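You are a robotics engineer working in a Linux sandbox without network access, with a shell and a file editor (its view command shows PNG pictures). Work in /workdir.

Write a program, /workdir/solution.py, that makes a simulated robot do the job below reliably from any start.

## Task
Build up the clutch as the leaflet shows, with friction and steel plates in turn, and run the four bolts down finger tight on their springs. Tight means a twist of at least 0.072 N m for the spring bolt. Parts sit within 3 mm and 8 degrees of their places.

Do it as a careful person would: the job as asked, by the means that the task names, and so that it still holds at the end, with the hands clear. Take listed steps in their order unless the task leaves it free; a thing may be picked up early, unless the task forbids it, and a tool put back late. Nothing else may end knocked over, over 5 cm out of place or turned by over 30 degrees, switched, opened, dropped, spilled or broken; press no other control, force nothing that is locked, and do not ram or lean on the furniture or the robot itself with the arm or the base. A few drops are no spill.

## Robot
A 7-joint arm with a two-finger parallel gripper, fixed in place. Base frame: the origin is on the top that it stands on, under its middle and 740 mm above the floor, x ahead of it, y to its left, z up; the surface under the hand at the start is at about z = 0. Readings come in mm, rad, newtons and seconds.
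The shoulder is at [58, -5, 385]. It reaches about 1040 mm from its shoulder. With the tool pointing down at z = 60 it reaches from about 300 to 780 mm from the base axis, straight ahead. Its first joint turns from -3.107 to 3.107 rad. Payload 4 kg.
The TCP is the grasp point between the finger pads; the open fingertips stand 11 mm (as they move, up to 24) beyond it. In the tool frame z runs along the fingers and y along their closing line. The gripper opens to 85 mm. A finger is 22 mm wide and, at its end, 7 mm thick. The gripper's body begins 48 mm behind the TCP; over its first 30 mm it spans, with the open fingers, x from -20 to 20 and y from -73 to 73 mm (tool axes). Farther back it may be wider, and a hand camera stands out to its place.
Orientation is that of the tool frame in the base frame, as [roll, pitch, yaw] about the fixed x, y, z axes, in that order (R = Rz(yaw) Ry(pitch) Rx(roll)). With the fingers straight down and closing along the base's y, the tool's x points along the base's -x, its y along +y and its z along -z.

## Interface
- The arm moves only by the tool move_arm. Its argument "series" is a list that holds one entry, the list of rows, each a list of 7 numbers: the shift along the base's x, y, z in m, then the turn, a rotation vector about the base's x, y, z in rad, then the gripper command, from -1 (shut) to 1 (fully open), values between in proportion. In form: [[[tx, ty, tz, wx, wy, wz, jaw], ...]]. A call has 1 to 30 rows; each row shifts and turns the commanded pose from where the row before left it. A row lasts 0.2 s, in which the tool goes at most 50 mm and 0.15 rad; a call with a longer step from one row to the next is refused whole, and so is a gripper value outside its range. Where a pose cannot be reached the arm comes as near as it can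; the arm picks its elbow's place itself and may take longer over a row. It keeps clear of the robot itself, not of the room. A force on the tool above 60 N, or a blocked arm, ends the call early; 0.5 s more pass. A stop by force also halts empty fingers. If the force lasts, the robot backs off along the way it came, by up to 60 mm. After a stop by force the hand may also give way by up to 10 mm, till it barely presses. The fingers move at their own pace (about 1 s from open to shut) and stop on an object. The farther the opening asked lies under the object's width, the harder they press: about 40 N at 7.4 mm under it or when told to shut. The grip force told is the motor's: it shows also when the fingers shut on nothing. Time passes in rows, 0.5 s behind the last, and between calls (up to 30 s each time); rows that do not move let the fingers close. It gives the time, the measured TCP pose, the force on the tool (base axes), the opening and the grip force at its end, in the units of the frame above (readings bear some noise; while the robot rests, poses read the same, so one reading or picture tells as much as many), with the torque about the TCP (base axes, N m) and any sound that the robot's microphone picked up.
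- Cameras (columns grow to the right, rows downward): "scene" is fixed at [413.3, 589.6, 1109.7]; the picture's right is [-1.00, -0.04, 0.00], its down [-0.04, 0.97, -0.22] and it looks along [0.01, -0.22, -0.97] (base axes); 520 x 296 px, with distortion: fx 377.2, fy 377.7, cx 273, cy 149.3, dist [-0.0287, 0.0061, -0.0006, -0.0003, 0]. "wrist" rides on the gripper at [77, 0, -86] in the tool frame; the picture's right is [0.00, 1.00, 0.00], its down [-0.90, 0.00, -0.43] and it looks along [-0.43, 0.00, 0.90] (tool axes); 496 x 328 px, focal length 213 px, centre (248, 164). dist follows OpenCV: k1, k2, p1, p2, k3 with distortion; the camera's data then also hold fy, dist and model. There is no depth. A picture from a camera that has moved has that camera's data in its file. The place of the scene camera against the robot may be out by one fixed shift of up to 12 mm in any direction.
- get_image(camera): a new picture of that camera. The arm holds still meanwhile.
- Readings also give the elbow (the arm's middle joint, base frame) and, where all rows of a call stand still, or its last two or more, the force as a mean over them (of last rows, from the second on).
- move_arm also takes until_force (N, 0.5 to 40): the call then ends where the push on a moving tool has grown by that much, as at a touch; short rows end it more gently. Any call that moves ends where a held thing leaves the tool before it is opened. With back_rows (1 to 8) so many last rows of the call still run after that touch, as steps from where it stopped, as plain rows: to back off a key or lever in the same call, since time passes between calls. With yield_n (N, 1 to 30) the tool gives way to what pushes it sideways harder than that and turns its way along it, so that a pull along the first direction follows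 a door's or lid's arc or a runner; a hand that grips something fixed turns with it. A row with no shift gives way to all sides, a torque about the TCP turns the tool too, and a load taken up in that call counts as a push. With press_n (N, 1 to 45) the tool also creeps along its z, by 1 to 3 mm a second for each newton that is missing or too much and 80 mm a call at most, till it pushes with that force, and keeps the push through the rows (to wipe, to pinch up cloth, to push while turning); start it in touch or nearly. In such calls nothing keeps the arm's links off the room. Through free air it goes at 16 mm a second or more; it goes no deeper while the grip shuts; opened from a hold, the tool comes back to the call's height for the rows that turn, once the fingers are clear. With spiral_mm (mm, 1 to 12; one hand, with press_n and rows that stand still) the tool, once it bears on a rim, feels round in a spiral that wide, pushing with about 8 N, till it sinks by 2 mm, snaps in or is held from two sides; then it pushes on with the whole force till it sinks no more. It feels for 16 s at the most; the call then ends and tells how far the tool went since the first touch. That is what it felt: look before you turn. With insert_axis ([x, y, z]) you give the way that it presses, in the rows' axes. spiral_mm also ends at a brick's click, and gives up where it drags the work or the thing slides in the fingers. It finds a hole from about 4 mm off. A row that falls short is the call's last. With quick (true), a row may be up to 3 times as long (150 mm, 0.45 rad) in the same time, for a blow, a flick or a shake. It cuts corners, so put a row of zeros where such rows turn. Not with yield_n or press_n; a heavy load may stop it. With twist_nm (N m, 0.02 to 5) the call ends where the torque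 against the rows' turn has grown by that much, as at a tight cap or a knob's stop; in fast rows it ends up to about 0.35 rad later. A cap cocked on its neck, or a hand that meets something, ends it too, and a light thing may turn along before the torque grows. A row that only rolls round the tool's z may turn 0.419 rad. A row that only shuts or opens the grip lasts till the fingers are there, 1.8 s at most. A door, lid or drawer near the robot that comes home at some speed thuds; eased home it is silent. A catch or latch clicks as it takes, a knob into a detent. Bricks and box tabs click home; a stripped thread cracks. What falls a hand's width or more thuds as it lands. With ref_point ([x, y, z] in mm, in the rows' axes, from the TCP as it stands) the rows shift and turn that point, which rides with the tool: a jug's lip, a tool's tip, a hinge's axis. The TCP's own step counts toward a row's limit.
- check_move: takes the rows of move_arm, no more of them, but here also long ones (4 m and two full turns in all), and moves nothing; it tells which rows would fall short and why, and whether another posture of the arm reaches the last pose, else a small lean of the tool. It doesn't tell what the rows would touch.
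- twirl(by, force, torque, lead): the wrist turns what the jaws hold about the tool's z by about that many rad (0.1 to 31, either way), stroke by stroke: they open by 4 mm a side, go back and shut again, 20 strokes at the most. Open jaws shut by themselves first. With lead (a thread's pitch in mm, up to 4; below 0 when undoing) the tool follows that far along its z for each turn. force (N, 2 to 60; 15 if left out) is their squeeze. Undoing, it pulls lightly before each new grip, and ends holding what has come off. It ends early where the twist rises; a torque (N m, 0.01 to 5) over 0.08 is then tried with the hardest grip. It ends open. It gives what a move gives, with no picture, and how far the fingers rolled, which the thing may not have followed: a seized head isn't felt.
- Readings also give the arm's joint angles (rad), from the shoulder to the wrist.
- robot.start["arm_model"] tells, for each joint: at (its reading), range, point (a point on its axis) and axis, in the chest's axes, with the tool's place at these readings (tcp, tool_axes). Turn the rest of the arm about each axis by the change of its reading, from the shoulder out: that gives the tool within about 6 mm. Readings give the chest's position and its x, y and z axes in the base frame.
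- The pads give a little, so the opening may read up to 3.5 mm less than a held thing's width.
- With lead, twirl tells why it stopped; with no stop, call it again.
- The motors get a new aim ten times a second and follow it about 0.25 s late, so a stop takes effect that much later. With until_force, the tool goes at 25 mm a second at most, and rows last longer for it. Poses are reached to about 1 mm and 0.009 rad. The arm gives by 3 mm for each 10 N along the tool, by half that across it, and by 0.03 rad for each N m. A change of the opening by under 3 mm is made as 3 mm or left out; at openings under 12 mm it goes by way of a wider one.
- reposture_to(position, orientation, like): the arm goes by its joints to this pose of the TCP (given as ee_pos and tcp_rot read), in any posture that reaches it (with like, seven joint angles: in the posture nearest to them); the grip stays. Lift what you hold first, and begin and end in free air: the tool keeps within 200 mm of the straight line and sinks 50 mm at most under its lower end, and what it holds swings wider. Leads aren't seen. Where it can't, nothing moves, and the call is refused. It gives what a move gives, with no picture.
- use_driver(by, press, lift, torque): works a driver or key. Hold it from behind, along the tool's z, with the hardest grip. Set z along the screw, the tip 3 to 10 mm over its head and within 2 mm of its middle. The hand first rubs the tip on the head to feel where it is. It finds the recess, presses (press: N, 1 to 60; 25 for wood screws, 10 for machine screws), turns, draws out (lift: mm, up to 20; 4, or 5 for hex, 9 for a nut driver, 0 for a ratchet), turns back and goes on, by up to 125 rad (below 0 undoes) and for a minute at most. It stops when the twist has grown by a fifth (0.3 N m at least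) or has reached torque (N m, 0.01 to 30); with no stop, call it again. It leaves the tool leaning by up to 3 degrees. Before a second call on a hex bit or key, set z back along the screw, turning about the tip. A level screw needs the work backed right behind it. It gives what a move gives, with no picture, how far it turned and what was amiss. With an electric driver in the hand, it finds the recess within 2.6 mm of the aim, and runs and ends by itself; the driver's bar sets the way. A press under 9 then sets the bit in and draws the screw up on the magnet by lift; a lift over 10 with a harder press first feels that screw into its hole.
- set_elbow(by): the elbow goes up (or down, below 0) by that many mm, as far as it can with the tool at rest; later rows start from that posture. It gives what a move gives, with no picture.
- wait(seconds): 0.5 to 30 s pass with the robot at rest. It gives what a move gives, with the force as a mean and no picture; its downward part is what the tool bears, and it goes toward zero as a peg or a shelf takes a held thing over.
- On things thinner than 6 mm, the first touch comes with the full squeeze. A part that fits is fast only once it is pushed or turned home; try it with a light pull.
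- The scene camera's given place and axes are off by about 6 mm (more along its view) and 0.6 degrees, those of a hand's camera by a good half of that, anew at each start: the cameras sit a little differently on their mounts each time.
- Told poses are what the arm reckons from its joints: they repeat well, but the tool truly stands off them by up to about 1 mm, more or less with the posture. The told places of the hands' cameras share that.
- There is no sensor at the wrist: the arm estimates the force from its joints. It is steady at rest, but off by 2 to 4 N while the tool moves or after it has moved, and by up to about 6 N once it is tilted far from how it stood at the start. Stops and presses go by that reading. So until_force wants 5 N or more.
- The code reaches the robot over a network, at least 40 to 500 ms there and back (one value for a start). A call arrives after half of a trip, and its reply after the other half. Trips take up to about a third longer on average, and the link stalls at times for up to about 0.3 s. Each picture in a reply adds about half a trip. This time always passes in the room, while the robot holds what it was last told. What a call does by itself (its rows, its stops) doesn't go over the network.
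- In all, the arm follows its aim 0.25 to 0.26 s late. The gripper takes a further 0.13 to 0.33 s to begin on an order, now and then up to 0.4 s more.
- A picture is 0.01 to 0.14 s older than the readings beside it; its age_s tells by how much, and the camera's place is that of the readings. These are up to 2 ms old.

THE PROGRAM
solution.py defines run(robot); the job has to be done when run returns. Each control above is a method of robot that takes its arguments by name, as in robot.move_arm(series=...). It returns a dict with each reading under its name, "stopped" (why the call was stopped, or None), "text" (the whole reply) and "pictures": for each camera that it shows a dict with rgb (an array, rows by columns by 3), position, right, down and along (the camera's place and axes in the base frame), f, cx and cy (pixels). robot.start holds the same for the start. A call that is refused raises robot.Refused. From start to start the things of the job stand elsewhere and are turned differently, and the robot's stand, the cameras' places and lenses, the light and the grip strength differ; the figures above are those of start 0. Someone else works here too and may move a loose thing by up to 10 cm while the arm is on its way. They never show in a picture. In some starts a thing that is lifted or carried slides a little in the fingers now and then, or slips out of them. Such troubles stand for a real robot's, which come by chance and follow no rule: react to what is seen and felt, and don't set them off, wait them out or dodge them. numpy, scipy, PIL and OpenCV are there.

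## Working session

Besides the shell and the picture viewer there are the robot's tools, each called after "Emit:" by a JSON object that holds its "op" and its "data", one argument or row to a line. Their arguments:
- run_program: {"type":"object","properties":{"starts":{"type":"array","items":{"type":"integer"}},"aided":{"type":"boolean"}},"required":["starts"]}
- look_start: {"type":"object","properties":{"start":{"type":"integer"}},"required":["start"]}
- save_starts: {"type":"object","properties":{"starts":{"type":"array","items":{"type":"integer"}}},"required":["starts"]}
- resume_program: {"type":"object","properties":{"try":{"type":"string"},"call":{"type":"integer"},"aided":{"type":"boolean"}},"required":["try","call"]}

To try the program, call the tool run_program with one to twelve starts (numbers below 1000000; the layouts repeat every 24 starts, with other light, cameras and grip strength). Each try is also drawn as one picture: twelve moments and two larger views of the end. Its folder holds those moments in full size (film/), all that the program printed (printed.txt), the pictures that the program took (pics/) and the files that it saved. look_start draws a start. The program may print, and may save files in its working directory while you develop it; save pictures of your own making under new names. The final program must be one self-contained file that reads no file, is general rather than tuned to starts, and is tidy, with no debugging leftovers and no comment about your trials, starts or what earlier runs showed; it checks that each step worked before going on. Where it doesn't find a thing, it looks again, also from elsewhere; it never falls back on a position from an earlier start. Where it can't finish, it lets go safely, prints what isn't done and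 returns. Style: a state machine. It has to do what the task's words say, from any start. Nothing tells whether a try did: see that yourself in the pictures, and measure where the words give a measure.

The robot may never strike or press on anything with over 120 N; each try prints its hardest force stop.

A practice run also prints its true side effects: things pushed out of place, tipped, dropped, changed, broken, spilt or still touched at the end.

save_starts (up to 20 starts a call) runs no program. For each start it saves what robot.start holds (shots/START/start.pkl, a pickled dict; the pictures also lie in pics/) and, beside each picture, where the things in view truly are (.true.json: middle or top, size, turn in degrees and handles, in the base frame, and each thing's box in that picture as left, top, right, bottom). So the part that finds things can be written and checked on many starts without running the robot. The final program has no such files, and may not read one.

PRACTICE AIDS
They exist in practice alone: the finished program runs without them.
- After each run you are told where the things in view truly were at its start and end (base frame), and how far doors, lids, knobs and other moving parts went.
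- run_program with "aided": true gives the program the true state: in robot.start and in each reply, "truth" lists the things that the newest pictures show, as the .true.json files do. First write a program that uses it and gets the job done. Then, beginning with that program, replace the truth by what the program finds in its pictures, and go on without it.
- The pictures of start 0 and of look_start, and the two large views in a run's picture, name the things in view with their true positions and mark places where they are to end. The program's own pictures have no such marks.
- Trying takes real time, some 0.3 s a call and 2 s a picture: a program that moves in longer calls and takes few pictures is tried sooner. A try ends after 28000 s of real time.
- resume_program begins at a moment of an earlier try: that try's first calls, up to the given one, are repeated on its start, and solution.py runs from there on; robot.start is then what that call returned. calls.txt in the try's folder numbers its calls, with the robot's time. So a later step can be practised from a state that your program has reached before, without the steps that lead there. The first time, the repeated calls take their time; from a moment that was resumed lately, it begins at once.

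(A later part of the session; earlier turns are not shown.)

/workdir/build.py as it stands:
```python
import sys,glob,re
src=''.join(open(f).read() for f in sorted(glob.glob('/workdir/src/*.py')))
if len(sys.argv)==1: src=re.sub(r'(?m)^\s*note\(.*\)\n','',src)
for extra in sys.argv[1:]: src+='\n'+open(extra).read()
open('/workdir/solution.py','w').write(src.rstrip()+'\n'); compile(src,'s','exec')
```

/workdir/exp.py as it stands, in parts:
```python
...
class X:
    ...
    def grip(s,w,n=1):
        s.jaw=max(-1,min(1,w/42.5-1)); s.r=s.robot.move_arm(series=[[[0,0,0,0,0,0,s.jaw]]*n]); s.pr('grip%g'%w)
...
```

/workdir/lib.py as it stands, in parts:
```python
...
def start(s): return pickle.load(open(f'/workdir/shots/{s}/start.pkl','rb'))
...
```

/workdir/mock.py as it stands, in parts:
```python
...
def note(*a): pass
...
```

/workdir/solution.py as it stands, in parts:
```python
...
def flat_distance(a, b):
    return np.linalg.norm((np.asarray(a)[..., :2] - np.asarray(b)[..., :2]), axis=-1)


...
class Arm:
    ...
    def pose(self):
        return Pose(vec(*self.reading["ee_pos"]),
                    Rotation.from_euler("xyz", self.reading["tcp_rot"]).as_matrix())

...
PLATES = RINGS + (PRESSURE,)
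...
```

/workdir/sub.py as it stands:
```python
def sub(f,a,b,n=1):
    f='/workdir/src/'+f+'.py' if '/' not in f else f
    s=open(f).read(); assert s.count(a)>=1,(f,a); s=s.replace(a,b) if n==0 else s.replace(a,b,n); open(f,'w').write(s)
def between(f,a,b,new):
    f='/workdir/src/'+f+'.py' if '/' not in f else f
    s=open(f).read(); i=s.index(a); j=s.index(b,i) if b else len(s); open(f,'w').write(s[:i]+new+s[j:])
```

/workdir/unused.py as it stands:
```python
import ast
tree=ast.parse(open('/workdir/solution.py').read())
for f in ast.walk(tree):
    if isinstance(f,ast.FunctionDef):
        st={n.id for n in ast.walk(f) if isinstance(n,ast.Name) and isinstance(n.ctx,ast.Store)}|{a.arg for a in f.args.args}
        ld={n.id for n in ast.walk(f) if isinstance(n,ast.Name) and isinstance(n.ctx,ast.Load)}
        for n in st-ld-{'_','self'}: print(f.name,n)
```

```bash
cd /workdir && cat src/i_hand.py src/j_job.py
```

```text
# ---------------------------------------------------------------------------------------------
# Taking parts, putting them down and turning the bolts
# ---------------------------------------------------------------------------------------------

THREAD_PITCH = 1.0
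TWIST = 0.18                                 # N m: finger tight, with a margin over the 0.072 asked for


class Hand:
    """Carries out planned grips, trimming each by a picture taken just before it."""

    def __init__(self, arm, eyes, bench):
        self.arm, self.eyes, self.bench = arm, eyes, bench

    def reach(self, part, grip):
        """Brings the open fingers round a part; returns the part's pose."""
        arm, bench, kind = self.arm, self.bench, part.kind
        part.shunned.append(grip.start.R @ grip.hold.R)
        arm.set_jaws(grip.gape)
        back = way_up(grip.start.R @ grip.hold.R)
        arm.travel((grip.start @ grip.hold).shifted(HOVER * back))
        lying = 0.3 < grip.start.tilt < 2.8
        free = freedoms((4, 4, 2, 0.02, 0.02, 0.04) if kind in PLATES else (4, 4, 0, 0, 0, 0.15 * lying))
        pose, quality = refit(kind, [self.eyes.snap()], grip.start, free, bench.hiders(part.middle, part),
                              bench.alike(part), kind is BOLT and grip.start.tilt < 0.1)
        note("hover", kind.name, quality, pose.offset_from(grip.start))
        if quality < 0.45 or flat_distance(pose.p, grip.start.p) > 7:
            raise Trouble(f"the {kind.name} is not seen where it was")
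        tool = pose @ grip.hold
        arm.settle(tool.shifted(24 * back))
        on_floor = kind in RINGS and grip.hold(finger_points(20))[:, 2].min() > 0
        beyond = 4 * on_floor
        short = arm.lower(tool.shifted(-beyond * UP), 7) - beyond
        if short > 2.5:
            raise Trouble(f"the fingers met something beside the {kind.name}")
        if arm.stopped and not on_floor:
            arm.lift(1)
        return pose

    def pick(self, part, grip):
        arm, kind = self.arm, part.kind
        part.measured = False
        pose = self.reach(part, grip)
        arm.set_jaws(0)
        note("grip", arm.opening, grip.pinch.width, arm.pose.offset_from(pose @ grip.hold))
        if not (-4 if grip.pinch.sure else -10) < arm.opening - grip.pinch.width < 3 or arm.opening < 3:
            raise Trouble(f"the {kind.name} was not gripped as planned")
        grip.hold = pose.inverse @ arm.pose
        grip.hold.p += grip.hold.R[:, 1] * ((grip.pinch.frame.p - grip.hold.p) @ grip.hold.R[:, 1])
        self.take_load(part, grip)
        if kind in PLATES:
            self.leave_gear(part, grip)
        pose = part.pose
        if arm.line(arm.pose.shifted(12 * UP), 5, touch=18):
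            self.let_go(grip.gape)
            raise Trouble(f"the {kind.name} is caught on something")
        arm.lift(HOVER - 4)
        taken = grip.hold
        seen = self.check_hold(part, grip, self.eyes.snap(), 0.5 if kind in PLATES else 0.62) > 0.5
        if kind in PLATES and not (seen and angle_between(taken.R, grip.hold.R) < 0.2):
            arm.lower((pose @ taken).shifted(UP), 6)
            part.pose = pose
            self.let_go(grip.gape)
            raise Trouble(f"the {kind.name} has slid in the fingers and is put back")
        part.shunned.pop()
        arm.leave_stand()

    def leave_gear(self, plate, grip):
        """Draws a gripped plate out sideways if its edge lies under the basket's ring gear."""
        outward = (plate.pose.p - self.bench.basket.p) * [1, 1, 0]
        tucked = GEAR_RADIUS + 3 + plate.kind.radius - np.linalg.norm(outward)
        if 0 < tucked < 45 and plate.pose.p[2] < 15:
            self.arm.line(self.arm.pose.shifted(tucked * unit(outward) + 2 * UP), 5, touch=12)
            self.take_load(plate, grip)

    def take_load(self, part, grip):
        kind = part.kind
        balls = (np.c_[(kind.radius - 7) * heading(TURNS), np.full(24, 9.0)] if kind in PLATES
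                 else np.array([[*kind.middle, 16]]))
        self.arm.load = np.c_[grip.hold.local(balls[:, :3]), balls[:, 3]]
        part.pose = self.arm.pose @ grip.hold.inverse

    def check_hold(self, part, grip, picture, least):
        """Finds how the part sits in the fingers; returns how well it is seen there."""
        tool, kind = picture.tool, part.kind
        pose = tool @ grip.hold.inverse

        def fit(spread, handicap):
            free = freedoms(spread, tool.R)
            found, quality = refit(kind, [picture], pose, free, [], self.bench.alike(part))
            return found, quality - handicap

        if kind in PLATES:
            fits, pivot = [fit((4, 2, 4, 0.06, 0.1, 0.06), 0)], tool @ level(0, 0, 18)
            slides = itertools.product((0, -0.25, 0.25, -0.5, 0.5), (0, -6, 6), (0, 5), (0, -0.12, 0.12))
            for pitch, x, z, roll in slides:
                if max(quality for _, quality in fits) < 0.62:
                    slid = pivot @ Pose(vec(x, 0, z), rot(vec(roll, pitch, 0))) @ pivot.inverse @ pose
                    found, quality = trim_flat(kind, [picture], slid, [])
                    off_pads = abs(tool.local(found.p)[1] - tool.local(pose.p)[1]) > 8
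                    fits.append((found, quality - 0.04 - off_pads))
        else:
            fits = [fit((3, 0.5, 0.3, 0, 0, 0), 0), fit((3, 0.5, 2, 0, 0.15, 0), 0.05)]
        found, quality = max(fits, key=lambda item: item[1])
        note("hold", kind.name, len(fits), fits[0][1], quality, found.offset_from(pose).reshape(2, 3) @ tool.R, self.arm.opening)
        if grip.pinch.sure and quality > least:
            grip.hold = found.inverse @ tool
        self.take_load(part, grip)
        return quality

    def put(self, part, grip, target):
        """Carries the held part to a target, lowers it there and lets it go."""
        arm, kind = self.arm, part.kind
        target = replace(target, drop=target.drop + 2.5, lean=target.lean + 0.2)
        planner = Planner(arm, self.bench, part)
        _, choice = planner.best_goal(grip.pinch, grip.hold, target)
        if choice is None:
            raise NoWay(f"the {kind.name} cannot be put on the {target.name} as it is held")
        goal, rise = choice
        lowest = min(goal(kind.points())[:, 2].min(), (goal @ grip.hold)(finger_points(20))[:, 2].min())
        clear = max(target.top - lowest, rise)
        arm.travel((goal @ grip.hold).shifted((clear + 16) * UP))
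        if target.name != "bench":
            picture = self.eyes.snap()
            quality = self.check_hold(part, grip, picture, 0.43)
            if quality <= 0.43 and (kind in PLATES or quality > 0.1):       # under that, glare has hidden it
                raise Trouble(f"the {kind.name} is not seen in the fingers")
            rise = planner.rises(grip.pinch, grip.hold, [goal], target.drop)[0]
            if rise > target.drop:
                raise Trouble(f"the {kind.name} has slid in the fingers")
            goal = self.eyes.drift(picture, target.name, part) @ goal
        tool = (goal @ grip.hold).shifted(rise * UP)
        arm.settle(tool.shifted((clear - rise + 4) * UP))
        part.pose = goal.shifted(-target.fall * UP)
        self.insert(part, grip, tool, target)
        self.let_go(grip.pinch.width + LET_GO)
        self.rise_over(target.top)

    def insert(self, part, grip, tool, target):
        """Lowers the hand to a pose, feeling for the way in if the part meets a rim."""
        arm = self.arm
        short = arm.lower(tool.shifted(-target.press * UP), 6)
        note("down", bool(arm.stopped), arm.pose.offset_from(tool), arm.force)
        if target.snug and short > 1.5:
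            arm.call("move_arm", series=[arm.still(2)], press_n=9, spiral_mm=4, insert_axis=[0, 0, -1])
            note("spiral", arm.pose.offset_from(tool), arm.force, arm.stopped[:150])
        missed = arm.pose.p[2] > tool.p[2] + 4 or flat_distance(arm.pose.p, tool.p) > 5.5
        if missed and target.name != "bench":
            raise Trouble(f"the {part.kind.name} did not go in")
        if part.kind is BOLT and target.name == "basket" and not self.thread_holds(grip):
            raise Trouble("the bolt's thread has not caught")

    def thread_holds(self, grip):
        """Gives the held bolt a first turn and tries it with a light pull."""
        arm = self.arm
        start = arm.pose
        axis = Pose(start(grip.hold.inverse.p))
        arm.line(axis.turned(-0.6) @ axis.inverse @ start, touch=15)
        arm.line(arm.pose.shifted(9 * UP), 3, touch=14)
        note("pull", arm.pose.offset_from(start), arm.force, arm.stopped[:60])
        return arm.pose.p[2] < start.p[2] + 3

    def let_go(self, opening):
        self.arm.load = None
        self.arm.set_jaws(opening)

    def rise_over(self, top):
        """Lifts the hand straight up till the fingertips are well over a height."""
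        arm = self.arm
        arm.lift(max(top + 20 - arm.pose(finger_points(round(arm.opening)))[:, 2].min(), 20))

    def ease(self, ring, seat):
        """Presses lightly on a ring that has stuck above its seat, and works it into line."""
        arm = self.arm
        tools = [Pose(ring.middle + finger_reach(85) * UP, tool_down(yaw)) for yaw in TURNS]
        _, best = Planner(arm, self.bench, ring).cheapest(tools, np.zeros(len(tools)))
        if best is None:
            raise NoWay(f"the {ring.kind.name} is out of reach")
        arm.open_wide()
        arm.travel(tools[best].shifted((POST_TOP + 10 - ring.middle[2]) * UP))
        arm.settle(tools[best].shifted(12 * UP))
        arm.lower(tools[best].shifted(-4 * UP), 6)
        sunk, period = min(arm.pose.p[2], tools[best].p[2]) - 2.5, 2 * PI / ring.kind.repeats
        turn = wrap(seat.yaw - ring.pose.yaw, period)
        strokes = [arm.rows_to(arm.pose.nudged(np.r_[(seat.p - ring.pose.p)[:2], 0, 0, 0, turn]), 1)]
        sides = [1] + [-1] * int(period / 0.1 + 1)
        strokes += [[[0, 0, 0, 0, 0, side * 3 * STEP_RAD, 1.0]] * 4 for side in sides]
        for rows in strokes:
            arm.call("move_arm", series=[rows + arm.still(1)], press_n=5)
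            note("ease", np.degrees(turn), arm.pose.offset_from(tools[best]), arm.force, arm.stopped[:100])
            if arm.pose.p[2] < sunk or arm.stopped:
                break
        self.rise_over(POST_TOP)

    def run_down(self, bolt):
        """Turns a bolt down by its head; tells whether the twist has risen to tight."""
        arm = self.arm
        hold = Pose((3.5 + finger_reach(HEAD_PINCH.width)) * UP, tool_down(0))
        _, grip = Planner(arm, self.bench, bolt).best_grip(HEAD_PINCH, hold)
        if grip is None:
            raise NoWay("no way to turn a bolt")
        height, stops = self.reach(bolt, grip).p[2], 0
        bolt.shunned.pop()
        for _ in range(10):
            reading = arm.call("twirl", by=8, force=15, torque=TWIST, lead=THREAD_PITCH)
            arm.jaw = arm.opening / 42.5 - 1
            note("twirl", reading["fingers rolled"], arm.pose((0, 0, 20)) - bolt.pose.p, np.degrees(lean_of(arm.pose.R)), arm.opening, arm.stopped[:100])
            height = max(height - THREAD_PITCH * abs(reading["fingers rolled"]) / (2 * PI), BOLT_SEAT)
            stops = stops + 1 if "torque asked" in arm.stopped else 0
            head = arm.pose((0, 0, hold.p[2] - 6))
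            upright = Pose(vec(*head[:2], height + hold.p[2]), swing(arm.pose.axis, -UP) @ arm.pose.R)
            arm.line(upright, 4, touch=12)
            if stops == 2:
                break
        self.rise_over(bolt.pose.p[2] + 10)
        bolt.pose = level(*bolt.pose.p[:2], height)
        return stops == 2


# ---------------------------------------------------------------------------------------------
# The job
# ---------------------------------------------------------------------------------------------

STEPS = [FRICTION, STEEL] * 3 + [FRICTION, PRESSURE, BEARING, PIN] + [SPRING] * 4 + [BOLT] * 4
PATIENCE = 40                                # picks and troubles that one step may take


def seat(bench, kind):
    """The target in the clutch for the next part of a kind. The posts are filled crosswise."""
    def poses(z, count, place=(0, 0)):
        return [bench.basket @ level(*place[:2], z, 2 * PI * k / count) for k in range(count)]

    done = len(bench.fitted(kind))
    if kind in RINGS:
        height = FLANGE_TOP + PLATE_PAIR * done + 3 * (kind is STEEL)
        return Target("basket", poses(RIM_TOP + 5, kind.repeats), 12, POST_TOP, fall=RIM_TOP + 5 - height)
    if kind is PRESSURE:
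        return Target("basket", poses(PLATE_SEAT, 4), 8, POST_TOP, 0.5, snug=True)
    if kind is BEARING:
        return Target("basket", poses(BEARING_SEAT, 8), 3.5, POST_TOP, 0.3, snug=True, press=2)
    if kind is PIN:
        return Target("basket", poses(PIN_SEAT, 8), 6, POST_TOP, 0.3, snug=True)
    if kind is SPRING:
        return Target("basket", poses(SPRING_SEAT, 24, POSTS[done]), 10, SPRING_TOP, 0.4, snug=True)
    return Target("basket", poses(THREAD_START, 24, POSTS[done]), 2, THREAD_START + 4, 0.27, [HEAD_PINCH],
                  snug=True, press=4)


def seat_pose(bench, kind):
    target = seat(bench, kind)
    return target.poses[0].shifted(-target.fall * UP)


def parking(bench, part, tilts, drop=10):
    """The target for laying a part aside at one of some tilts.

    A ring goes onto free rails, as a steel plate cannot be pinched off the bare mat. A lying part
    is to point sideways from the arm, where the hand can lean to take it again.
    """
    if part.kind in RINGS:
        others = [other.middle for other in bench.loose(*PLATES) if other is not part]
        spots = [spot for spot in bench.rests if all(flat_distance(spot, other) > 120 for other in others)]
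        floor, tilts = RAIL_TOP + 6, [np.eye(3)]
    else:
        spots, floor = bench.free_spots(part.kind.radius + 25, bench.basket((0, 270, 0)), part)[:2], 0.5
    turns = [rot_z(yaw) @ tilt for yaw in TURNS[::2] for tilt in tilts]
    return Target("bench", [part.kind.resting(spot, R, floor) for spot in spots for R in turns
                            if abs(R[:2, 2] @ unit((spot - SHOULDER)[:2])) < 0.55], drop, 24)


def targets(bench, part, wanted):
    """Where a part may go next, the most useful first.

    One that cannot be fitted as it lies is turned up by stages: on the mat, and a bolt at last
    in the block's wide hole. One that is not wanted yet is laid aside.
    """
    kind, tilt = part.kind, np.degrees(part.pose.tilt)
    if wanted and (kind in PLATES or tilt < 20):
        yield seat(bench, kind)
    if kind is BOLT and tilt < 85:
        yield Target("block", [bench.block @ level(*WIDE_HOLE, yaw) for yaw in TURNS], 9, 27, snug=True)
    for rest in {BOLT: (61, 110), PIN: (0, 90, 120)}.get(kind, (0,)):
        if rest < tilt - 20 or kind.circles is not None:
            sides = (-1, 1) if rest else (1,)
            yield parking(bench, part, [rot_y(np.radians(side * rest)) for side in sides])
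    if kind not in PLATES:
        yield replace(parking(bench, part, [part.pose.R]), pinches=rough_pinches(part))


def fallbacks(bench, part, grip, target):
    """Where a held part may go after a trouble: the target again, then aside or back."""
    yield from (target, target)
    yield parking(bench, part, [grip.start.R], 25)
    yield Target("bench", [grip.start.shifted(UP)], 25, grip.start.p[2] + 24, PI / 2)


class Job:
    """The state machine. Each state is a method that returns the next state."""

    def __init__(self, robot):
        self.bench = Bench(min(265, robot.start["ee_pos"][2] - 40))
        self.arm = Arm(robot, self.airspace)
        self.eyes = Eyes(self.arm, self.bench)
        self.hand = Hand(self.arm, self.eyes, self.bench)
        self.part = self.grip = self.target = self.fallbacks = None
        self.pictures = []                   # close pictures of the part that is being worked on
        self.hints = {}                      # for a kind, where a missing part was last known
        self.searches = {}                   # for a kind, the searches to be made before going on
        self.surveys = itertools.cycle(((300, 0.0), (210, 0.3), (420, -0.2)))
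        self.effort = 0                      # picks and troubles since the last part was fitted

    @property
    def steps_left(self):
        left = list(STEPS)
        for part in self.bench.fitted():
            left.remove(part.kind)
        return left

    def airspace(self):
        return self.bench.airspace(None if self.arm.load is None else self.part)

    def run(self, state):
        while state is not None:
            try:
                state = state()
            except Exception as trouble:
                print(f"Trouble: {trouble}")
                self.effort += 1
                state = self.dropped if isinstance(trouble, Dropped) else self.recover
            if state is not None and self.effort > PATIENCE:
                state = self.give_up

    def learn(self):
        """Finds the station and takes stock of the parts; after a trouble, from another side."""
        self.eyes.learn_station(2.1 * self.effort if self.effort else None)
        self.effort = 0
        return self.choose

    def choose(self):
        """Picks the part to work on: the next that is wanted, or a plate that lies on it."""
        bench, self.grip = self.bench, None
        for bolt in bench.fitted(BOLT):
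            if not bolt.tight:
                self.part = bolt
                return self.check
        if not self.steps_left:
            return self.finish
        for plate in bench.loose(PRESSURE):
            hidden = [kind for kind in RINGS if bench.missing(kind)]
            covers = any(flat_distance(ring.middle, plate.middle) < 118 for ring in bench.loose(*RINGS))
            if 6 < plate.pose.p[2] < 40 and (covers or hidden) and self.steps_left[0] in RINGS:
                self.hints.update((kind, plate.middle) for kind in hidden)
                self.part = plate
                return self.inspect
        kind = self.steps_left[0]
        if not bench.loose(kind) or bench.missing(kind) and self.searches.get(kind, 0) > 0:
            return self.search
        self.part = min(bench.loose(kind), key=self.bother)
        return self.inspect

    def bother(self, part):
        """A rank for parts of a kind: one that is in the way goes first, one that fails last."""
        in_the_way = (flat_distance(part.middle, self.bench.block(WIDE_HOLE)) < 12
                      or flat_distance(part.middle, self.bench.basket.p) < 60)
        return (not in_the_way, not part.guessed, part.failures // 3, part is not self.part,
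                flat_distance(part.middle, self.arm.pose.p))

    def search(self):
        """Looks for a missing part: round its last place, else all over, and at last on its seat."""
        bench, eyes, kind = self.bench, self.eyes, self.steps_left[0]
        self.part = None
        self.searches[kind] = self.searches.get(kind, 0) - 1
        self.arm.open_wide()
        if kind not in PLATES:
            eyes.follow_block()
        near = kind in self.hints
        if near:
            pictures = eyes.look_about(self.hints.pop(kind) * [1, 1, 0])
        else:
            radius, turn = next(self.surveys)
            pictures = eyes.survey(radius, turn) + eyes.look_about(bench.basket.p)
            bench.overview = pictures if radius == 300 else bench.overview
        found = bench.take_stock(pictures, [kind])
        for part in found:
            part.guessed = True
        if found or near:
            return self.choose
        bench.empty.clear()
        self.effort += 2
        self.part = Part(kind, seat_pose(bench, kind), guessed=True)
        bench.parts.append(self.part)
        return self.check

    def inspect(self):
        """Measures the part in close pictures. One that stays out of view is looked for anew."""
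        part = self.part
        self.arm.open_wide()
        try:
            self.pictures = self.eyes.inspect(part, 2.1 * self.effort if part.failures else None)
        except NoWay:
            if part.measured or part.failures < 2:
                raise
            self.pictures = None
        if self.pictures is not None:
            part.guessed = False
            if part.failures % 3 == 2 or part.kind is BOLT and 0.3 < part.pose.tilt < 1.5:
                self.eyes.follow_block()
            return self.plan
        self.bench.parts.remove(part)
        self.bench.empty.append((part.kind, part.middle))
        if not part.guessed:
            self.hints[part.kind], self.searches[part.kind] = part.middle, 3
        raise Trouble(f"the {part.kind.name} is not where it was thought to be")

    def plan(self):
        """Finds a target for the part and a grip that suits it."""
        bench, part = self.bench, self.part
        clutter = bench.clutter(self.pictures, part.middle)
        for margin in (0, 4):
            planner = Planner(self.arm, bench, part, [Shrunk(clutter, margin)])
            for target in targets(bench, part, part.kind is self.steps_left[0]):
                grip = planner.plan(target) if target.poses else None
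                if grip is not None:
                    self.grip, self.target = grip, target
                    self.fallbacks = fallbacks(bench, part, grip, target)
                    return self.pick
        raise NoWay(f"no way to grip the {part.kind.name}")

    def pick(self):
        self.effort += 1
        self.hand.pick(self.part, self.grip)
        return self.put

    def put(self):
        self.hand.put(self.part, self.grip, self.target)
        return self.check if self.target.name == "basket" else self.choose

    def check(self):
        """Looks whether the part sits on its seat."""
        part, self.grip = self.part, None
        if not part.fitted:
            part.pose = seat_pose(self.bench, part.kind)
        self.arm.open_wide()
        pose, was_fitted = self.eyes.verify(part), part.fitted
        part.fitted = part.measured = part.sits_at(pose)
        if part.fitted:
            if not was_fitted:
                self.effort, part.guessed = 0, False
                self.bench.empty.clear()
            if part.kind is not BOLT:
                return self.choose
            part.tight &= pose.p[2] < BOLT_SEAT + 3
            part.pose = level(*part.pose.p[:2], max(pose.p[2], BOLT_SEAT))
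            return self.choose if part.tight else self.tighten
        self.effort += 1
        part.failures += 1
        if pose is None:
            return self.inspect
        part.pose, part.measured, self.pictures = pose, True, []
        centred = flat_distance(pose.p, self.bench.basket.p) < 8
        return self.ease if part.kind in RINGS and centred and part.failures % 4 else self.plan

    def ease(self):
        """Works a ring that has stuck on the basket down onto its seat."""
        self.hand.ease(self.part, seat_pose(self.bench, self.part.kind))
        return self.check

    def tighten(self):
        self.effort += 2
        self.part.tight = self.hand.run_down(self.part)
        return self.check

    def dropped(self):
        """Takes a part that has slipped out to lie under the hand, or on its seat if that is near."""
        part = self.part
        place = (self.arm.pose @ self.grip.hold.inverse)(part.kind.middle)
        home = seat_pose(self.bench, part.kind)
        if flat_distance(place, home.p) < (60 if part.kind in PLATES else 20):
            part.pose = home
        else:
            height = RIM_TOP if flat_distance(place, self.bench.basket.p) < 55 else 12
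            part.pose = level(*place[:2], height - part.kind.middle[2])
        return self.recover

    def recover(self):
        """Gets the hand clear after a trouble. A held part goes to the next of its fallbacks."""
        arm, bench, part = self.arm, self.bench, self.part
        if bench.block is None:
            return self.learn
        if arm.load is None and self.grip is not None and arm.opening < self.grip.gape - 3:
            arm.set_jaws(self.grip.gape)
        if arm.pose.p[2] < 200:
            with contextlib.suppress(Trouble):
                arm.lift(45)
        if part not in bench.loose():
            return self.choose
        part.failures += 1
        if arm.load is None:
            near = flat_distance(part.pose.p, seat_pose(bench, part.kind).p) < 8
            return self.check if near and part.kind is self.steps_left[0] else self.choose
        self.target = next(self.fallbacks, None)
        if self.target is not None:
            return self.put
        self.set_down()
        return self.choose

    def set_down(self):
        """Lowers the held part onto whatever is under it and lets it go."""
        arm, part = self.arm, self.part
        arm.lower(arm.pose.shifted(-arm.pose.p[2] * UP), 6)
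        part.pose = arm.pose @ self.grip.hold.inverse
        self.hand.let_go(self.grip.pinch.width + LET_GO)
        arm.lift(50)

    def finish(self):
        """Checks that the turning has left the pin in its place, and draws the hand back."""
        bench = self.bench
        self.part, = bench.fitted(PIN)
        if not self.part.sits_at(self.eyes.verify(self.part)):
            return self.check
        self.eyes.look_round([(bench.basket.p, 400, 0.1)])
        print("The clutch is built up and its four bolts are finger tight.")
        return None

    def give_up(self):
        """Lets go safely and says what is not done."""
        try:
            if self.arm.load is not None:
                self.set_down()
            self.arm.lift(40)
        except Trouble as trouble:
            print(f"Trouble: {trouble}")
        left = [f"fit a {kind.name}" for kind in self.steps_left]
        left += ["tighten a bolt"] * (BOLT.count - sum(bolt.tight for bolt in self.bench.fitted(BOLT)))
        print("Not done: " + ", ".join(left or ["the last check"]))
        return None


def run(robot):
    job = Job(robot)
    job.run(job.learn)
```

```bash
cd /workdir && cp -r src src_038p18 && cat > p19.py <<'EOF'
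from sub import *
sub('i_hand', "        if quality < 0.45 or flat_distance(pose.p, grip.start.p) > 7:", "        if quality < (0.38 if kind in PLATES else 0.45) or flat_distance(pose.p, grip.start.p) > 7:")
EOF
python p19.py && python build.py && grep -c "note(" solution.py; awk 'length>110' solution.py | wc -l; python undefined.py | grep -v "unused local"; python unused.py; wc -l solution.py; timeout 500 python mock.py 014 0 | tail -5
```

```text
0
0
2626 solution.py
pre 10 > ben l14 | fri 1 > bas l4 | ste 0 > bas l10 | fri 1 > bas l6 | ste 0 > bas l10 3s| fri 1 > bas l4 | ste 9 > bas l9 | fri 0 > bas l15 | pre 0 > bas l0 | rel 0 > bas l0 | lif 0 > bas l0 | spr 0 > bas l0 | spr 0 > bas l0 | spr 0 > bas l0 | spr 0 > bas l0 | bol 110 > ben l0 | bol 110 > ben l10 | bol 61 > blo l20 3s| bol 0 > bas l0 | bol 110 > ben l0 | bol 110 > ben l10 | bol 61 > blo l20 3s| bol 0 > bas l0 | bol 110 > ben l0 | bol 61 > blo l20 4s| bol 0 > bas l0 | bol 110 > ben l20 | bol 61 > blo l20 4s| bol 0 > bas l0 | The clutch is built up and its four bolts are finger tight.
calls 590
```

```bash
cd /workdir && cat src/c_vision.py src/d_shapes.py
```

```text
# ---------------------------------------------------------------------------------------------
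# Pictures and the fitting of outlines
# ---------------------------------------------------------------------------------------------

NO_SHIFT = Pose(np.zeros(3))
CAMERA_ON_TOOL = Pose(vec(77, 0, -86), np.array([[0, -0.902, -0.432], [1, 0, 0], [0, -0.432, 0.902]]))


def ramp(values, low, high):
    return np.clip((values - low) / (high - low), 0, 1).astype(np.float32)


def sample(image, uv):
    """Bilinear samples of an image; zero outside it."""
    flat = np.clip(uv.reshape(-1, 2), -1e4, 1e4).astype(np.float32)
    count = len(flat)
    flat = np.vstack([flat, np.zeros((512 - count % 512, 2), np.float32)]).reshape(-1, 512, 2)
    values = cv2.remap(image, flat, None, cv2.INTER_LINEAR)
    return values.reshape(-1, *image.shape[2:])[:count].reshape(uv.shape[:-1] + image.shape[2:])


def told_camera(data):
    u, _, vt = np.linalg.svd(np.stack([data["right"], data["down"], data["along"]], 1))
    return Pose(vec(*data["position"]), u @ vt)


class Picture:
    """A picture with its camera. Those of the hand camera know the tool's pose and opening."""

    def __init__(self, data, mount=NO_SHIFT, tool=None, opening=None, mat=None):
        self.rgb = np.asarray(data["rgb"], np.float32)
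        self.told = told_camera(data)
        self.camera = self.told @ mount
        self.focal = vec(data["f"], data.get("fy", data["f"]))
        self.centre = vec(data["cx"], data["cy"])
        self.dist = vec(*data["dist"]) if data.get("dist") is not None else np.zeros(5)
        self.tool, self.opening = tool, opening
        self.smooth = cv2.GaussianBlur(self.rgb, (0, 0), 0.6)
        self.free = np.ones(self.rgb.shape[:2], np.float32)
        self.free[:2], self.free[-2:], self.free[:, :2], self.free[:, -2:] = 0, 0, 0, 0
        if tool is not None:
            self.mask_hand()
        self.set_mat(vec(100, 100, 100) if mat is None else mat)

    def set_mat(self, mat):
        """Colours are judged as log ratios to the colour of the bench mat."""
        tone = np.log((self.smooth + 6) / (mat + 6)).astype(np.float32)
        self.red = tone[..., 0] - tone[..., 1]
        self.yellow = tone[..., 1] - tone[..., 2]
        self.warm = tone[..., 0] - tone[..., 2]
        self.bright = tone[..., 1]

    def mask_hand(self):
        fingers, links = finger_points(self.opening), hand_balls(self.opening)[:-len(BODY_BALLS)]
        links = (links[:, None, :3] + 10 * np.vstack([np.eye(3), -np.eye(3)])).reshape(-1, 3)
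        hand = np.zeros(self.free.shape, np.uint8)
        for points, side in itertools.product((fingers, links), (-1, 1)):
            self.fill(hand, self.tool(points[side * points[:, 1] >= 0]))
        self.fill(hand, self.tool(list(itertools.product((-20, 20), (-40, 40), (-48, -60)))))
        self.free[cv2.dilate(hand, np.ones((3, 3))) > 0] = 0

    def fill(self, mask, points, value=1):
        """Paints the convex hull of some points into a mask."""
        uv = self.project(points)
        uv = np.round(16 * uv[np.abs(uv).max(1) < 5e3]).astype(np.int32)
        if len(uv) > 2:
            cv2.fillConvexPoly(mask, cv2.convexHull(uv), value, shift=4)

    def cover(self, solids, grow=0):
        """The pixels that the solids take up."""
        mask = np.zeros(self.free.shape, np.uint8)
        for solid in solids:
            for piece in solid.pieces():
                self.fill(mask, piece)
        return cv2.dilate(mask, np.ones((2 * grow + 1, 2 * grow + 1))) > 0

    def project(self, points):
        q = self.camera.local(points)
        xy = q[..., :2] / np.maximum(q[..., 2:], 1e-3)
        if self.dist.any():
            k1, k2, p1, p2, k3 = self.dist
            x, y = xy[..., 0], xy[..., 1]
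            r2 = np.minimum(x * x + y * y, 2.5)
            gain = 1 + r2 * (k1 + r2 * (k2 + r2 * k3))
            xy = np.stack([x * gain + 2 * p1 * x * y + p2 * (r2 + 2 * x * x),
                           y * gain + p1 * (r2 + 2 * y * y) + 2 * p2 * x * y], -1)
        return self.centre + self.focal * xy

    def rays(self, uv):
        """The directions in which pixels of an undistorted picture look."""
        xy = (uv - self.centre) / self.focal
        return unit(np.concatenate([xy, np.ones_like(xy[..., :1])], -1)) @ self.camera.R.T

    def at(self, image, points):
        return sample(image, self.project(points))

    def sees(self, points, solids=()):
        """Which points are in the picture and hidden by neither the hand nor the solids."""
        points = np.asarray(points, float)
        seen = self.at(self.free, points) > 0.99
        if solids:
            steps = np.r_[1.5:30:2.0, 30:130:5.0][:, None]
            way = points[..., None, :] + steps * unit(self.camera.p - points)[..., None, :]
            seen &= clearance(solids, way, table=False) > -0.3
        return seen

    def find_edges(self, points, tangents, reach):
        """For points of an outline: picture normals, the offsets of the nearest edges, validity."""
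        uv = self.project(points)
        along = unit(self.project(points + 0.1 * tangents) - uv)
        normal = np.stack([-along[:, 1], along[:, 0]], 1)
        offsets = np.arange(-reach - 0.5, reach + 0.51, 0.25)
        profile = sample(self.smooth, uv[:, None] + offsets[:, None] * normal[:, None])
        slope = np.linalg.norm(profile[:, 4:] - profile[:, :-4], axis=-1)
        offsets = offsets[2:-2]
        best = (slope * np.exp(-0.5 * (offsets / reach) ** 2)).argmax(1)
        peak = slope[np.arange(len(best)), best]
        near = np.abs(offsets - offsets[best][:, None]) <= 1
        weight = np.maximum(slope - 0.6 * peak[:, None], 0) * near
        offset = (weight * offsets).sum(1) / (weight.sum(1) + 1e-9)
        return normal, offset, (best > 0) & (best < len(offsets) - 1) & (peak > 6)

    def edge_strength(self, points, tangents):
        """How plainly an edge runs through each point along its tangent, from 0 to 1."""
        uv = self.project(points)
        along = 0.7 * unit(self.project(points + 0.1 * tangents) - uv)
        across = np.stack([-along[..., 1], along[..., 0]], -1)
        slopes = [np.linalg.norm(sample(self.smooth, uv + d) - sample(self.smooth, uv - d), axis=-1)
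                  for d in (across, along)]
        slope = np.maximum(slopes[0] - slopes[1], 0)
        return slope / (slope + 15) * (sample(self.free, uv) > 0.99)

    def edge_planes(self):
        """For each pixel, how plain an edge is there and the normal of its plane with the camera."""
        slopes = np.stack(np.gradient(self.smooth, axis=(0, 1)), -1)
        sizes = np.linalg.norm(slopes, axis=-1)
        slope = np.take_along_axis(slopes, sizes.argmax(-1)[..., None, None], 2)[:, :, 0]
        uv = np.moveaxis(np.indices(self.free.shape)[::-1], 0, -1)
        normal = unit(np.cross(self.rays(uv), self.rays(uv + unit(slope) * [1, -1])))
        return ramp(sizes.max(-1), 2, 7) * self.free, normal.astype(np.float32)


class Grid:
    """A level square of cells onto which pictures are laid."""

    def __init__(self, centre, half, cell, height):
        self.cell = cell
        ticks = np.arange(-int(half / cell), int(half / cell) + 1) * cell
        x, y = np.meshgrid(centre[0] + ticks, centre[1] + ticks)
        self.points = np.stack([x, y, np.full_like(x, height)], -1)

    def mosaic(self, pictures, feature):
        """A feature of the pictures on the grid, nearer cameras counting more, and where seen."""
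        total, weight = 0.0, 0.0
        for picture in pictures:
            uv = picture.project(self.points)
            span = np.linalg.norm(self.points - picture.camera.p, axis=-1)
            share = (sample(picture.free, uv) > 0.99) * (300 / span) ** 10
            total, weight = total + share * sample(feature(picture), uv), weight + share
        return (total / (weight + 1e-12)).astype(np.float32), weight > 0

    def matches(self, image, template, radius, yaws, count, apart):
        """The best places of a template as (score, level pose).

        The template maps x and y to a list of (region, weight); the score is the weighted sum of
        the image's means over the regions.
        """
        ticks = np.arange(-int(radius / self.cell), int(radius / self.cell) + 1) * self.cell
        x, y = np.meshgrid(ticks, ticks)
        best, turn = np.full(image.shape, -9.0), np.zeros(image.shape)
        for yaw in yaws:
            c, s = np.cos(yaw), np.sin(yaw)
            kernel = sum(weight * region / region.sum()
                         for region, weight in template(c * x + s * y, c * y - s * x))
            score = cv2.filter2D(image, -1, kernel.astype(np.float32),
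                                 borderType=cv2.BORDER_CONSTANT)
            turn[score > best] = yaw
            best = np.maximum(best, score)
        found = []
        for _ in range(count):
            k = np.unravel_index(best.argmax(), best.shape)
            found.append((float(best[k]), level(*self.points[k], turn[k])))
            best[flat_distance(self.points, self.points[k]) < apart] = -9
        return found


@dataclass
class Outline:
    """Edge points of a shape. Where the wall under an edge faces the camera, its foot counts."""
    points: np.ndarray
    tangents: np.ndarray
    walls: np.ndarray                        # outward normals times the wall's height

    def __add__(self, other):
        return Outline(np.vstack([self.points, other.points]),
                       np.vstack([self.tangents, other.tangents]),
                       np.vstack([self.walls, other.walls]))

    def moved(self, pose):
        return Outline(pose(self.points), self.tangents @ pose.R.T, self.walls @ pose.R.T)

    def repeated(self, count):
        copies = [self.moved(level(0, 0, 0, 2 * PI * k / count)) for k in range(count)]
        return sum(copies[1:], copies[0])

    def seen_from(self, pose, eye):
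        """The points and tangents in the base frame, and how far each can be trusted."""
        sight = unit(pose.local(eye) - self.points)
        facing = (self.walls * sight).sum(1)
        points = self.points - np.outer((facing > 0) * np.linalg.norm(self.walls, axis=1), UP)
        return pose(points), self.tangents @ pose.R.T, np.where(facing > 0.3, 0.4, 1.0)


def arc(radius, z, count, start=0.0, end=2 * PI, wall=0.0, centre=(0, 0)):
    """Edge points on a circle; wall is the height under it, below zero for a bore."""
    angles = start + (end - start) * (np.arange(count) + 0.5) / count
    return Outline(radius * heading(angles) + [*centre, z], heading(angles + PI / 2),
                   wall * heading(angles))


def stroke(start, end, count, wall=0.0):
    """Edge points on a level line whose wall is on its right."""
    start, end = vec(*start), vec(*end)
    along = np.tile(unit(end - start), (count, 1))
    points = start + np.outer((np.arange(count) + 0.5) / count, end - start)
    return Outline(points, along, wall * np.cross(along, UP))


def rectangle(half_x, half_y, z, count, wall=0.0):
    sides = (stroke((half_x, -half_y, z), (half_x, half_y, z), count, wall)
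             + stroke((half_x, half_y, z), (-half_x, half_y, z), count, wall))
    return sides.repeated(2)


def scan_outline(pictures, outline, poses, hiders=lambda pose: ()):
    """How well the pictures' edges bear out an outline at each of some poses near each other."""
    scores = np.zeros(len(poses))
    for picture in pictures:
        points, tangents, trust = outline.seen_from(poses[0], picture.camera.p)
        seen = picture.sees(points, hiders(poses[0]))
        points, tangents = poses[0].local(points[seen]), tangents[seen] @ poses[0].R
        p, R = np.array([pose.p for pose in poses]), np.array([pose.R.T for pose in poses])
        scores += picture.edge_strength(points @ R + p[:, None], tangents @ R) @ trust[seen]
    return scores / (len(pictures) * len(outline.points))


def slide_outline(pictures, outline, pose, span, step, hiders=lambda pose: ()):
    """The level shift of a pose, by span at most, at which an outline fits the pictures best."""
    ticks = np.arange(-int(span / step), int(span / step) + 1) * step
    poses = [pose] + [pose.shifted((x, y, 0)) for x in ticks for y in ticks]
    return poses[scan_outline(pictures, outline, poses, hiders).argmax()]


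def freedoms(spread, axes=np.eye(3)):
    """Columns for how far a pose may be off: three shifts and three turns along some axes."""
    return linalg.block_diag(axes, axes) * spread


def fit_outline(pictures, outline, pose, free, reaches, hiders=lambda pose: (), mount=None):
    """Moves an outline onto the edges in the pictures; returns its pose and the share that fits.

    With a mount, the hand camera's error is fitted too, and returned as a third value.
    """
    share, drift = 0.0, np.zeros(6)
    if mount is not None:
        spread = vec(5, 5, 8, 0.012, 0.012, 0.012)
        free = linalg.block_diag(free, freedoms(spread))
        drift = np.r_[drift, mount.offset_from(NO_SHIFT) / spread]
    for reach in reaches:
        rows, misses, weights, looked = [], [], [], 0
        for picture in pictures:
            points, tangents, trust = outline.seen_from(pose, picture.camera.p)
            seen = picture.sees(points, hiders(pose))
            if seen.sum() < 3:
                continue
            looked += seen.sum()
            normal, offset, valid = picture.find_edges(points[seen], tangents[seen], reach)
            points, normal = points[seen][valid], normal[valid] * picture.focal
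            q = picture.camera.local(points)
            pull = np.c_[normal, -(normal * q[:, :2]).sum(1) / q[:, 2]] / q[:, 2:]
            push = pull @ picture.camera.R.T
            columns = [push, np.cross(points - pose.p, push)]
            rows.append(np.hstack(columns + ([] if mount is None else [-pull, -np.cross(q, pull)])))
            misses.append(offset[valid])
            weights.append(trust[seen][valid])
        if not looked:
            break
        rows, misses, weights = np.vstack(rows) @ free, np.concatenate(misses), np.concatenate(weights)
        step = np.zeros(len(drift))
        for scale in (0.6 * reach, 0.4 * reach, 0.25 * reach, 0.25 * reach):
            w = weights / (1 + ((misses - rows @ step) / scale) ** 2) ** 2
            step = np.linalg.solve((rows.T * w) @ rows + np.eye(len(drift)),
                                   (rows.T * w) @ misses - drift)
        pose, drift = pose.nudged(free @ step), drift + step
        share = float((np.abs(misses - rows @ step) < 0.7).sum() / looked)
        if mount is not None:
            mount = mount @ NO_SHIFT.nudged((free @ step)[6:])
            for picture in pictures:
                picture.camera = picture.told @ mount
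    return (pose, share) if mount is None else (pose, share, mount)


class Patch:
    """The piece of a picture round a small part, with how much each pixel is of its colour."""
    FINE = 4

    def __init__(self, picture, place, size, colour, hiders=(), alike=()):
        """Pixels behind the hiders or on solids that are alike in colour do not count."""
        self.picture = picture
        depth = max(picture.camera.local(place)[2], 50.0)
        half = int(size * picture.focal[0] / depth * 1.25) + 3
        self.corner = np.round(picture.project(place)) - half
        uv = np.stack(np.meshgrid(*[np.arange(2 * half + 1)] * 2), -1) + self.corner
        self.share = sample(colour(picture), uv)
        self.weight = sample(picture.free * ~picture.cover(alike, 1), uv)
        if hiders:
            span = np.linalg.norm(place - picture.camera.p) - 10
            seen = picture.sees(picture.camera.p + span * picture.rays(uv[::3, ::3]), hiders)
            self.weight *= cv2.resize(seen.astype(np.float32), self.share.shape)

    def draw(self, pieces, pose):
        fine = np.zeros(np.multiply(self.share.shape, self.FINE), np.uint8)
        for piece in pieces:
            uv = (self.picture.project(pose(piece)) - self.corner + 0.5) * self.FINE - 0.5
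            uv -= 0.6 * unit(uv - uv.mean(0))           # filling takes in the border's pixels
            hull = cv2.convexHull(np.round(16 * np.clip(uv, -2e3, 2e3)).astype(np.int32))
            cv2.fillConvexPoly(fine, hull, 255, shift=4)
        image = cv2.resize(fine, self.share.shape, interpolation=cv2.INTER_AREA)
        return cv2.GaussianBlur(image.astype(np.float32) / 255, (0, 0), 0.7)

    def misses(self, pieces, pose):
        return ((self.share - self.draw(pieces, pose)) * self.weight).ravel()

    def overlap(self, pieces, pose):
        """How well the shape and the colour cover each other, from 0 to 1."""
        drawn = self.draw(pieces, pose)
        near = self.weight * (cv2.dilate(drawn, np.ones((13, 13))) > 0.3)
        both, either = np.minimum(drawn, self.share) * near, np.maximum(drawn, self.share) * near
        return float(1.05 * both.sum() / (either.sum() + 0.05 * drawn.sum() + 1e-6))

    def spill(self, pieces, pose):
        """How much of the colour lies in a band round the shape, from 0 to 1."""
        away = ndimage.distance_transform_edt(self.draw(pieces, pose) < 0.5) / len(self.share)
        band = (away > 0.06) & (away < 0.19)
        return float((self.share * self.weight)[band].sum() / max(band.sum(), 1))


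def fit_silhouette(patches, pieces, pose, free, rounds=8):
    """Moves a shape onto its colour in the patches; returns its pose and the mean overlap."""
    sizes = np.linalg.norm(free * vec(1, 1, 1, 10, 10, 10)[:, None], axis=0)
    free, nudges = free[:, sizes > 0.05], 0.5 / sizes[sizes > 0.05]
    drift = np.zeros(len(nudges))

    def misses(at):
        return np.concatenate([patch.misses(pieces, at) for patch in patches])

    for _ in range(rounds):
        rows = np.stack([(misses(pose.nudged(-size * way)) - misses(pose.nudged(size * way))) / (2 * size)
                         for way, size in zip(free.T, nudges)], 1)
        step = np.linalg.solve(rows.T @ rows + np.eye(len(drift)), rows.T @ misses(pose) - drift)
        pose, drift = pose.nudged(free @ step), drift + step
        if np.abs(step / nudges).max() < 0.05:
            break
    return pose, float(np.mean([patch.overlap(pieces, pose) for patch in patches]))


# ---------------------------------------------------------------------------------------------
# The fixed things: basket, leaflet, spring block and plate rests
# ---------------------------------------------------------------------------------------------

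BASE_HALF, BASE_TOP, GEAR_RADIUS = (78.0, 72.0), 7.0, 69.0
FLANGE_TOP, HUB_TOP, RIM_TOP, POST_TOP = 41.8, 57.7, 67.0, 85.9
PLATE_PAIR, PLATE_SEAT, PLATE_TOP, BEARING_SEAT, PIN_SEAT = 4.55, 58.2, 63.7, 72.4, 67.3
SPRING_SEAT, SPRING_TOP, THREAD_START, BOLT_SEAT = 63.4, 90.3, 96.5, 90.0
POSTS = [vec(x * 19.85, y * 19.85, POST_TOP) for x, y in ((1, 1), (-1, -1), (-1, 1), (1, -1))]
POST_HOLES = arc(3.06, POST_TOP, 16, centre=POSTS[0][:2]).repeated(4)
BASE_OUTLINE = rectangle(*BASE_HALF, BASE_TOP, 24, wall=BASE_TOP)
RIM_OUTLINE = (arc(58.9, RIM_TOP, 5, 0.2, PI / 4 - 0.2)
               + arc(61.5, RIM_TOP, 5, 0.2, PI / 4 - 0.2)).repeated(8)
BASKET_OUTLINE = (POST_HOLES + BASE_OUTLINE + RIM_OUTLINE + arc(37.9, HUB_TOP, 40)
                  + arc(6.7, 52.3, 16))


def basket_hiders(pose):
    return [Tube(pose, 74, 9, 20), Tube(pose, 61, 0, RIM_TOP - 1, 59),
            Tube(pose, 41, 0, HUB_TOP - 1, 38.5)] + [
        Tube(pose @ level(*post[:2]), 5.5, 0, POST_TOP - 1) for post in POSTS]


def basket_template(x, y):
    inside = (np.abs(x) < BASE_HALF[0]) & (np.abs(y) < BASE_HALF[1])
    around = (np.abs(x) < BASE_HALF[0] + 15) & (np.abs(y) < BASE_HALF[1] + 15)
    r = np.hypot(x, y)
    return [(inside & (r > 77), 1.0), (around & ~inside, -1.5), (r < 50, -1.0)]


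def redness(picture):
    return ramp(picture.red, 0.7, 0.95)


def spot_baskets(picture):
    """Rough poses of what may be the basket on its red base, the likeliest first."""
    grid = Grid((100, 0), 800, 4.0, BASE_TOP)
    red, _ = grid.mosaic([picture], redness)
    found = grid.matches(red, basket_template, 130, np.radians(np.arange(0, 180, 6)), 6, 120)
    ranked = []
    for score, pose in found:
        around = pose(125 * heading(np.linspace(0, 2 * PI, 60)))
        on_mat = (picture.at(picture.warm, around) < -0.05).mean()
        if score > 0.08 and 250 < flat_distance(pose.p, SHOULDER) < 700:
            ranked.append((score * (0.2 + on_mat), level(*pose.p[:2], 0, pose.yaw)))
    return [pose for _, pose in sorted(ranked, key=lambda item: -item[0])]


def locate_basket(picture, near):
    """The basket's pose in a picture from above, or None."""
    grid = Grid(near, 220, 2.0, BASE_TOP)
    red, _ = grid.mosaic([picture], redness)
    score, rough = grid.matches(red, basket_template, 130, np.radians(np.arange(0, 180, 3)), 1, 1)[0]
    fits = [fit_outline([picture], BASE_OUTLINE, level(*rough.p[:2], 0, rough.yaw + turn),
                        freedoms((10, 10, 8, 0, 0, 0.1)), (4, 3, 2, 1.5), basket_hiders)
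            for turn in (0, PI / 2)]
    pose, share = max(fits, key=lambda fit: fit[1])
    if score < 0.15 or share < 0.45:
        return None
    pose, share = fit_outline([picture], BASKET_OUTLINE, pose, freedoms((5, 5, 8, 0.02, 0.02, 0.03)),
                              (2, 1.5), basket_hiders)
    return level(*pose.p[:2], 0, pose.yaw) if share > 0.52 else None


def calibrate(pictures, basket, mount):
    """The basket's pose, the share of its edges that fit, and the error of the camera's mount."""
    marks = BASKET_OUTLINE.points[::8]
    sightings = []
    for picture in pictures:
        picture.camera = picture.told @ mount
        pose = slide_outline([picture], BASKET_OUTLINE, basket, 24, 1.5, basket_hiders)
        pose, share = fit_outline([picture], BASKET_OUTLINE, pose, freedoms((9, 9, 9, 0.02, 0.02, 0.03)),
                                  (3, 2, 2, 1.5), basket_hiders)
        if share > 0.5:
            sightings.append((picture, picture.camera.local(pose(marks))))
    if len(sightings) < 3:
        return basket, 0.0, mount

    def unpack(x):
        return level(x[0], x[1], 0, x[2]), Pose(x[3:6], rot(x[6:]))

    def misses(x):
        pose, error = unpack(x)
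        return np.concatenate([x[3:6] / 5, x[6:] / 0.01] + [
            ((picture.told @ error).local(pose(marks)) - seen).ravel() * 0.2
            for picture, seen in sightings])

    first = np.r_[basket.p[:2], basket.yaw, mount.p, rotvec_of(mount.R)]
    basket, mount = unpack(optimize.least_squares(misses, first, loss="soft_l1", x_scale="jac").x)
    for picture in pictures:
        picture.camera = picture.told @ mount
    return fit_outline(pictures, BASKET_OUTLINE, basket, freedoms((9, 9, 0, 0, 0, 0.05)), (2, 1.5, 1.5),
                       basket_hiders, mount)


def mat_colour(picture, basket):
    """The colour of the bench mat: the middle of the bluer half of what lies round the basket."""
    points = Grid(basket.p, 260, 6.0, 0).points.reshape(-1, 3)
    colours = picture.at(picture.smooth, points[picture.sees(points)])
    blue = np.log((colours[:, 2] + 6) / (colours[:, 0] + 6))
    return np.median(colours[blue > np.median(blue)], axis=0)


LEAFLET_HALF, LEAFLET_LONG, LEAFLET_LEAN = 210.0, 305.0, np.radians(30)
LEAFLET_SLOPE = Pose(np.zeros(3), rot(vec(PI / 2 + LEAFLET_LEAN, 0, 0)))


def leaflet_solid(pose, margin=0.0):
    """The leaflet whose foot is along the pose's x and which leans back toward its -y."""
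    return Box(pose @ LEAFLET_SLOPE @ level(0, LEAFLET_LONG / 2, 60 - margin),
               (LEAFLET_HALF + margin, LEAFLET_LONG / 2 + margin / 4, 60))


def face_leaflet(pictures, basket):
    """The basket's pose turned so that the leaflet is on its -y side, or None if unclear."""
    x, y = np.meshgrid(np.linspace(-130, 130, 30), np.linspace(15, 130, 15))
    sheet = (level(0, -158) @ LEAFLET_SLOPE)(np.stack([x, y, 0 * x], -1).reshape(-1, 3))
    scores = []
    for quarter in range(4):
        points = basket.turned(quarter * PI / 2)(sheet)
        shares = []
        for picture in pictures:
            seen = points[picture.sees(points)]
            warm = picture.at(picture.warm, seen)
            paper = (picture.at(picture.bright, seen) > 0.2) & (warm > 0.1) & (warm < 0.85)
            shares.append(paper.sum() / max(len(seen), 150))
        scores.append(np.mean(shares))
    best = int(np.argmax(scores))
    return basket.turned(best * PI / 2) if scores[best] > 0.2 else None


def locate_leaflet(pictures, basket):
    """The pose of the middle of the leaflet's foot, or None."""
    sheet = rectangle(LEAFLET_HALF, LEAFLET_LONG / 2, 0, 30).moved(
        LEAFLET_SLOPE @ level(0, LEAFLET_LONG / 2))
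    poses = [basket @ level(x, y, 2) for x in np.arange(-150, 151, 3) for y in range(-180, -139, 3)]
    poses.sort(key=lambda pose: flat_distance(pose.p, basket((0, -158, 0))))
    pose, share = fit_outline(pictures, sheet, poses[scan_outline(pictures, sheet, poses).argmax()],
                              freedoms((9, 9, 3, 0.03, 0.01, 0.08)), (5, 4, 3, 2, 1.5))
    return pose if share > 0.55 else None


BLOCK_HALF, BLOCK_TOP, RAIL_TOP = (108.0, 40.0), 20.0, 12.0
WIDE_HOLE = vec(92, 23, BLOCK_TOP)
BLOCK_HOLES = sum((arc(3.5, BLOCK_TOP, 10, centre=(x, 23)) for x in (-92, -46, 0, 46)),
                  arc(5, BLOCK_TOP, 14, centre=WIDE_HOLE[:2]))
BLOCK_OUTLINE = rectangle(*BLOCK_HALF, BLOCK_TOP, 20) + BLOCK_HOLES


def locate_block(pictures, near, half, hiders):
    """The pose of the wooden block that holds the springs, or None."""
    def template(x, y):
        beyond = np.maximum(np.abs(x) - BLOCK_HALF[0], np.abs(y) - BLOCK_HALF[1])
        return [(beyond < 0, 1.0), ((beyond > 4) & (beyond < 20), -1.0)]

    grid = Grid(near, half, 3.0, BLOCK_TOP)
    wood, _ = grid.mosaic(pictures, brownish)
    score, rough = grid.matches(wood, template, 145, np.radians(np.arange(0, 180, 3)), 1, 1)[0]
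    fits = []
    for pose in (level(*rough.p[:2], 0, rough.yaw + turn) for turn in (0, PI)):
        pose = slide_outline(pictures, BLOCK_OUTLINE, pose, 8, 2, lambda _: hiders)
        fits.append(fit_outline(pictures, BLOCK_OUTLINE, pose, freedoms((6, 6, 0, 0, 0, 0.06)),
                                (4, 3, 2, 1.5), lambda _: hiders))
    pose, share = max(fits, key=lambda fit: scan_outline(pictures, BLOCK_HOLES, [fit[0]])[0])
    return pose if score > 0.4 and share > 0.4 else None
```

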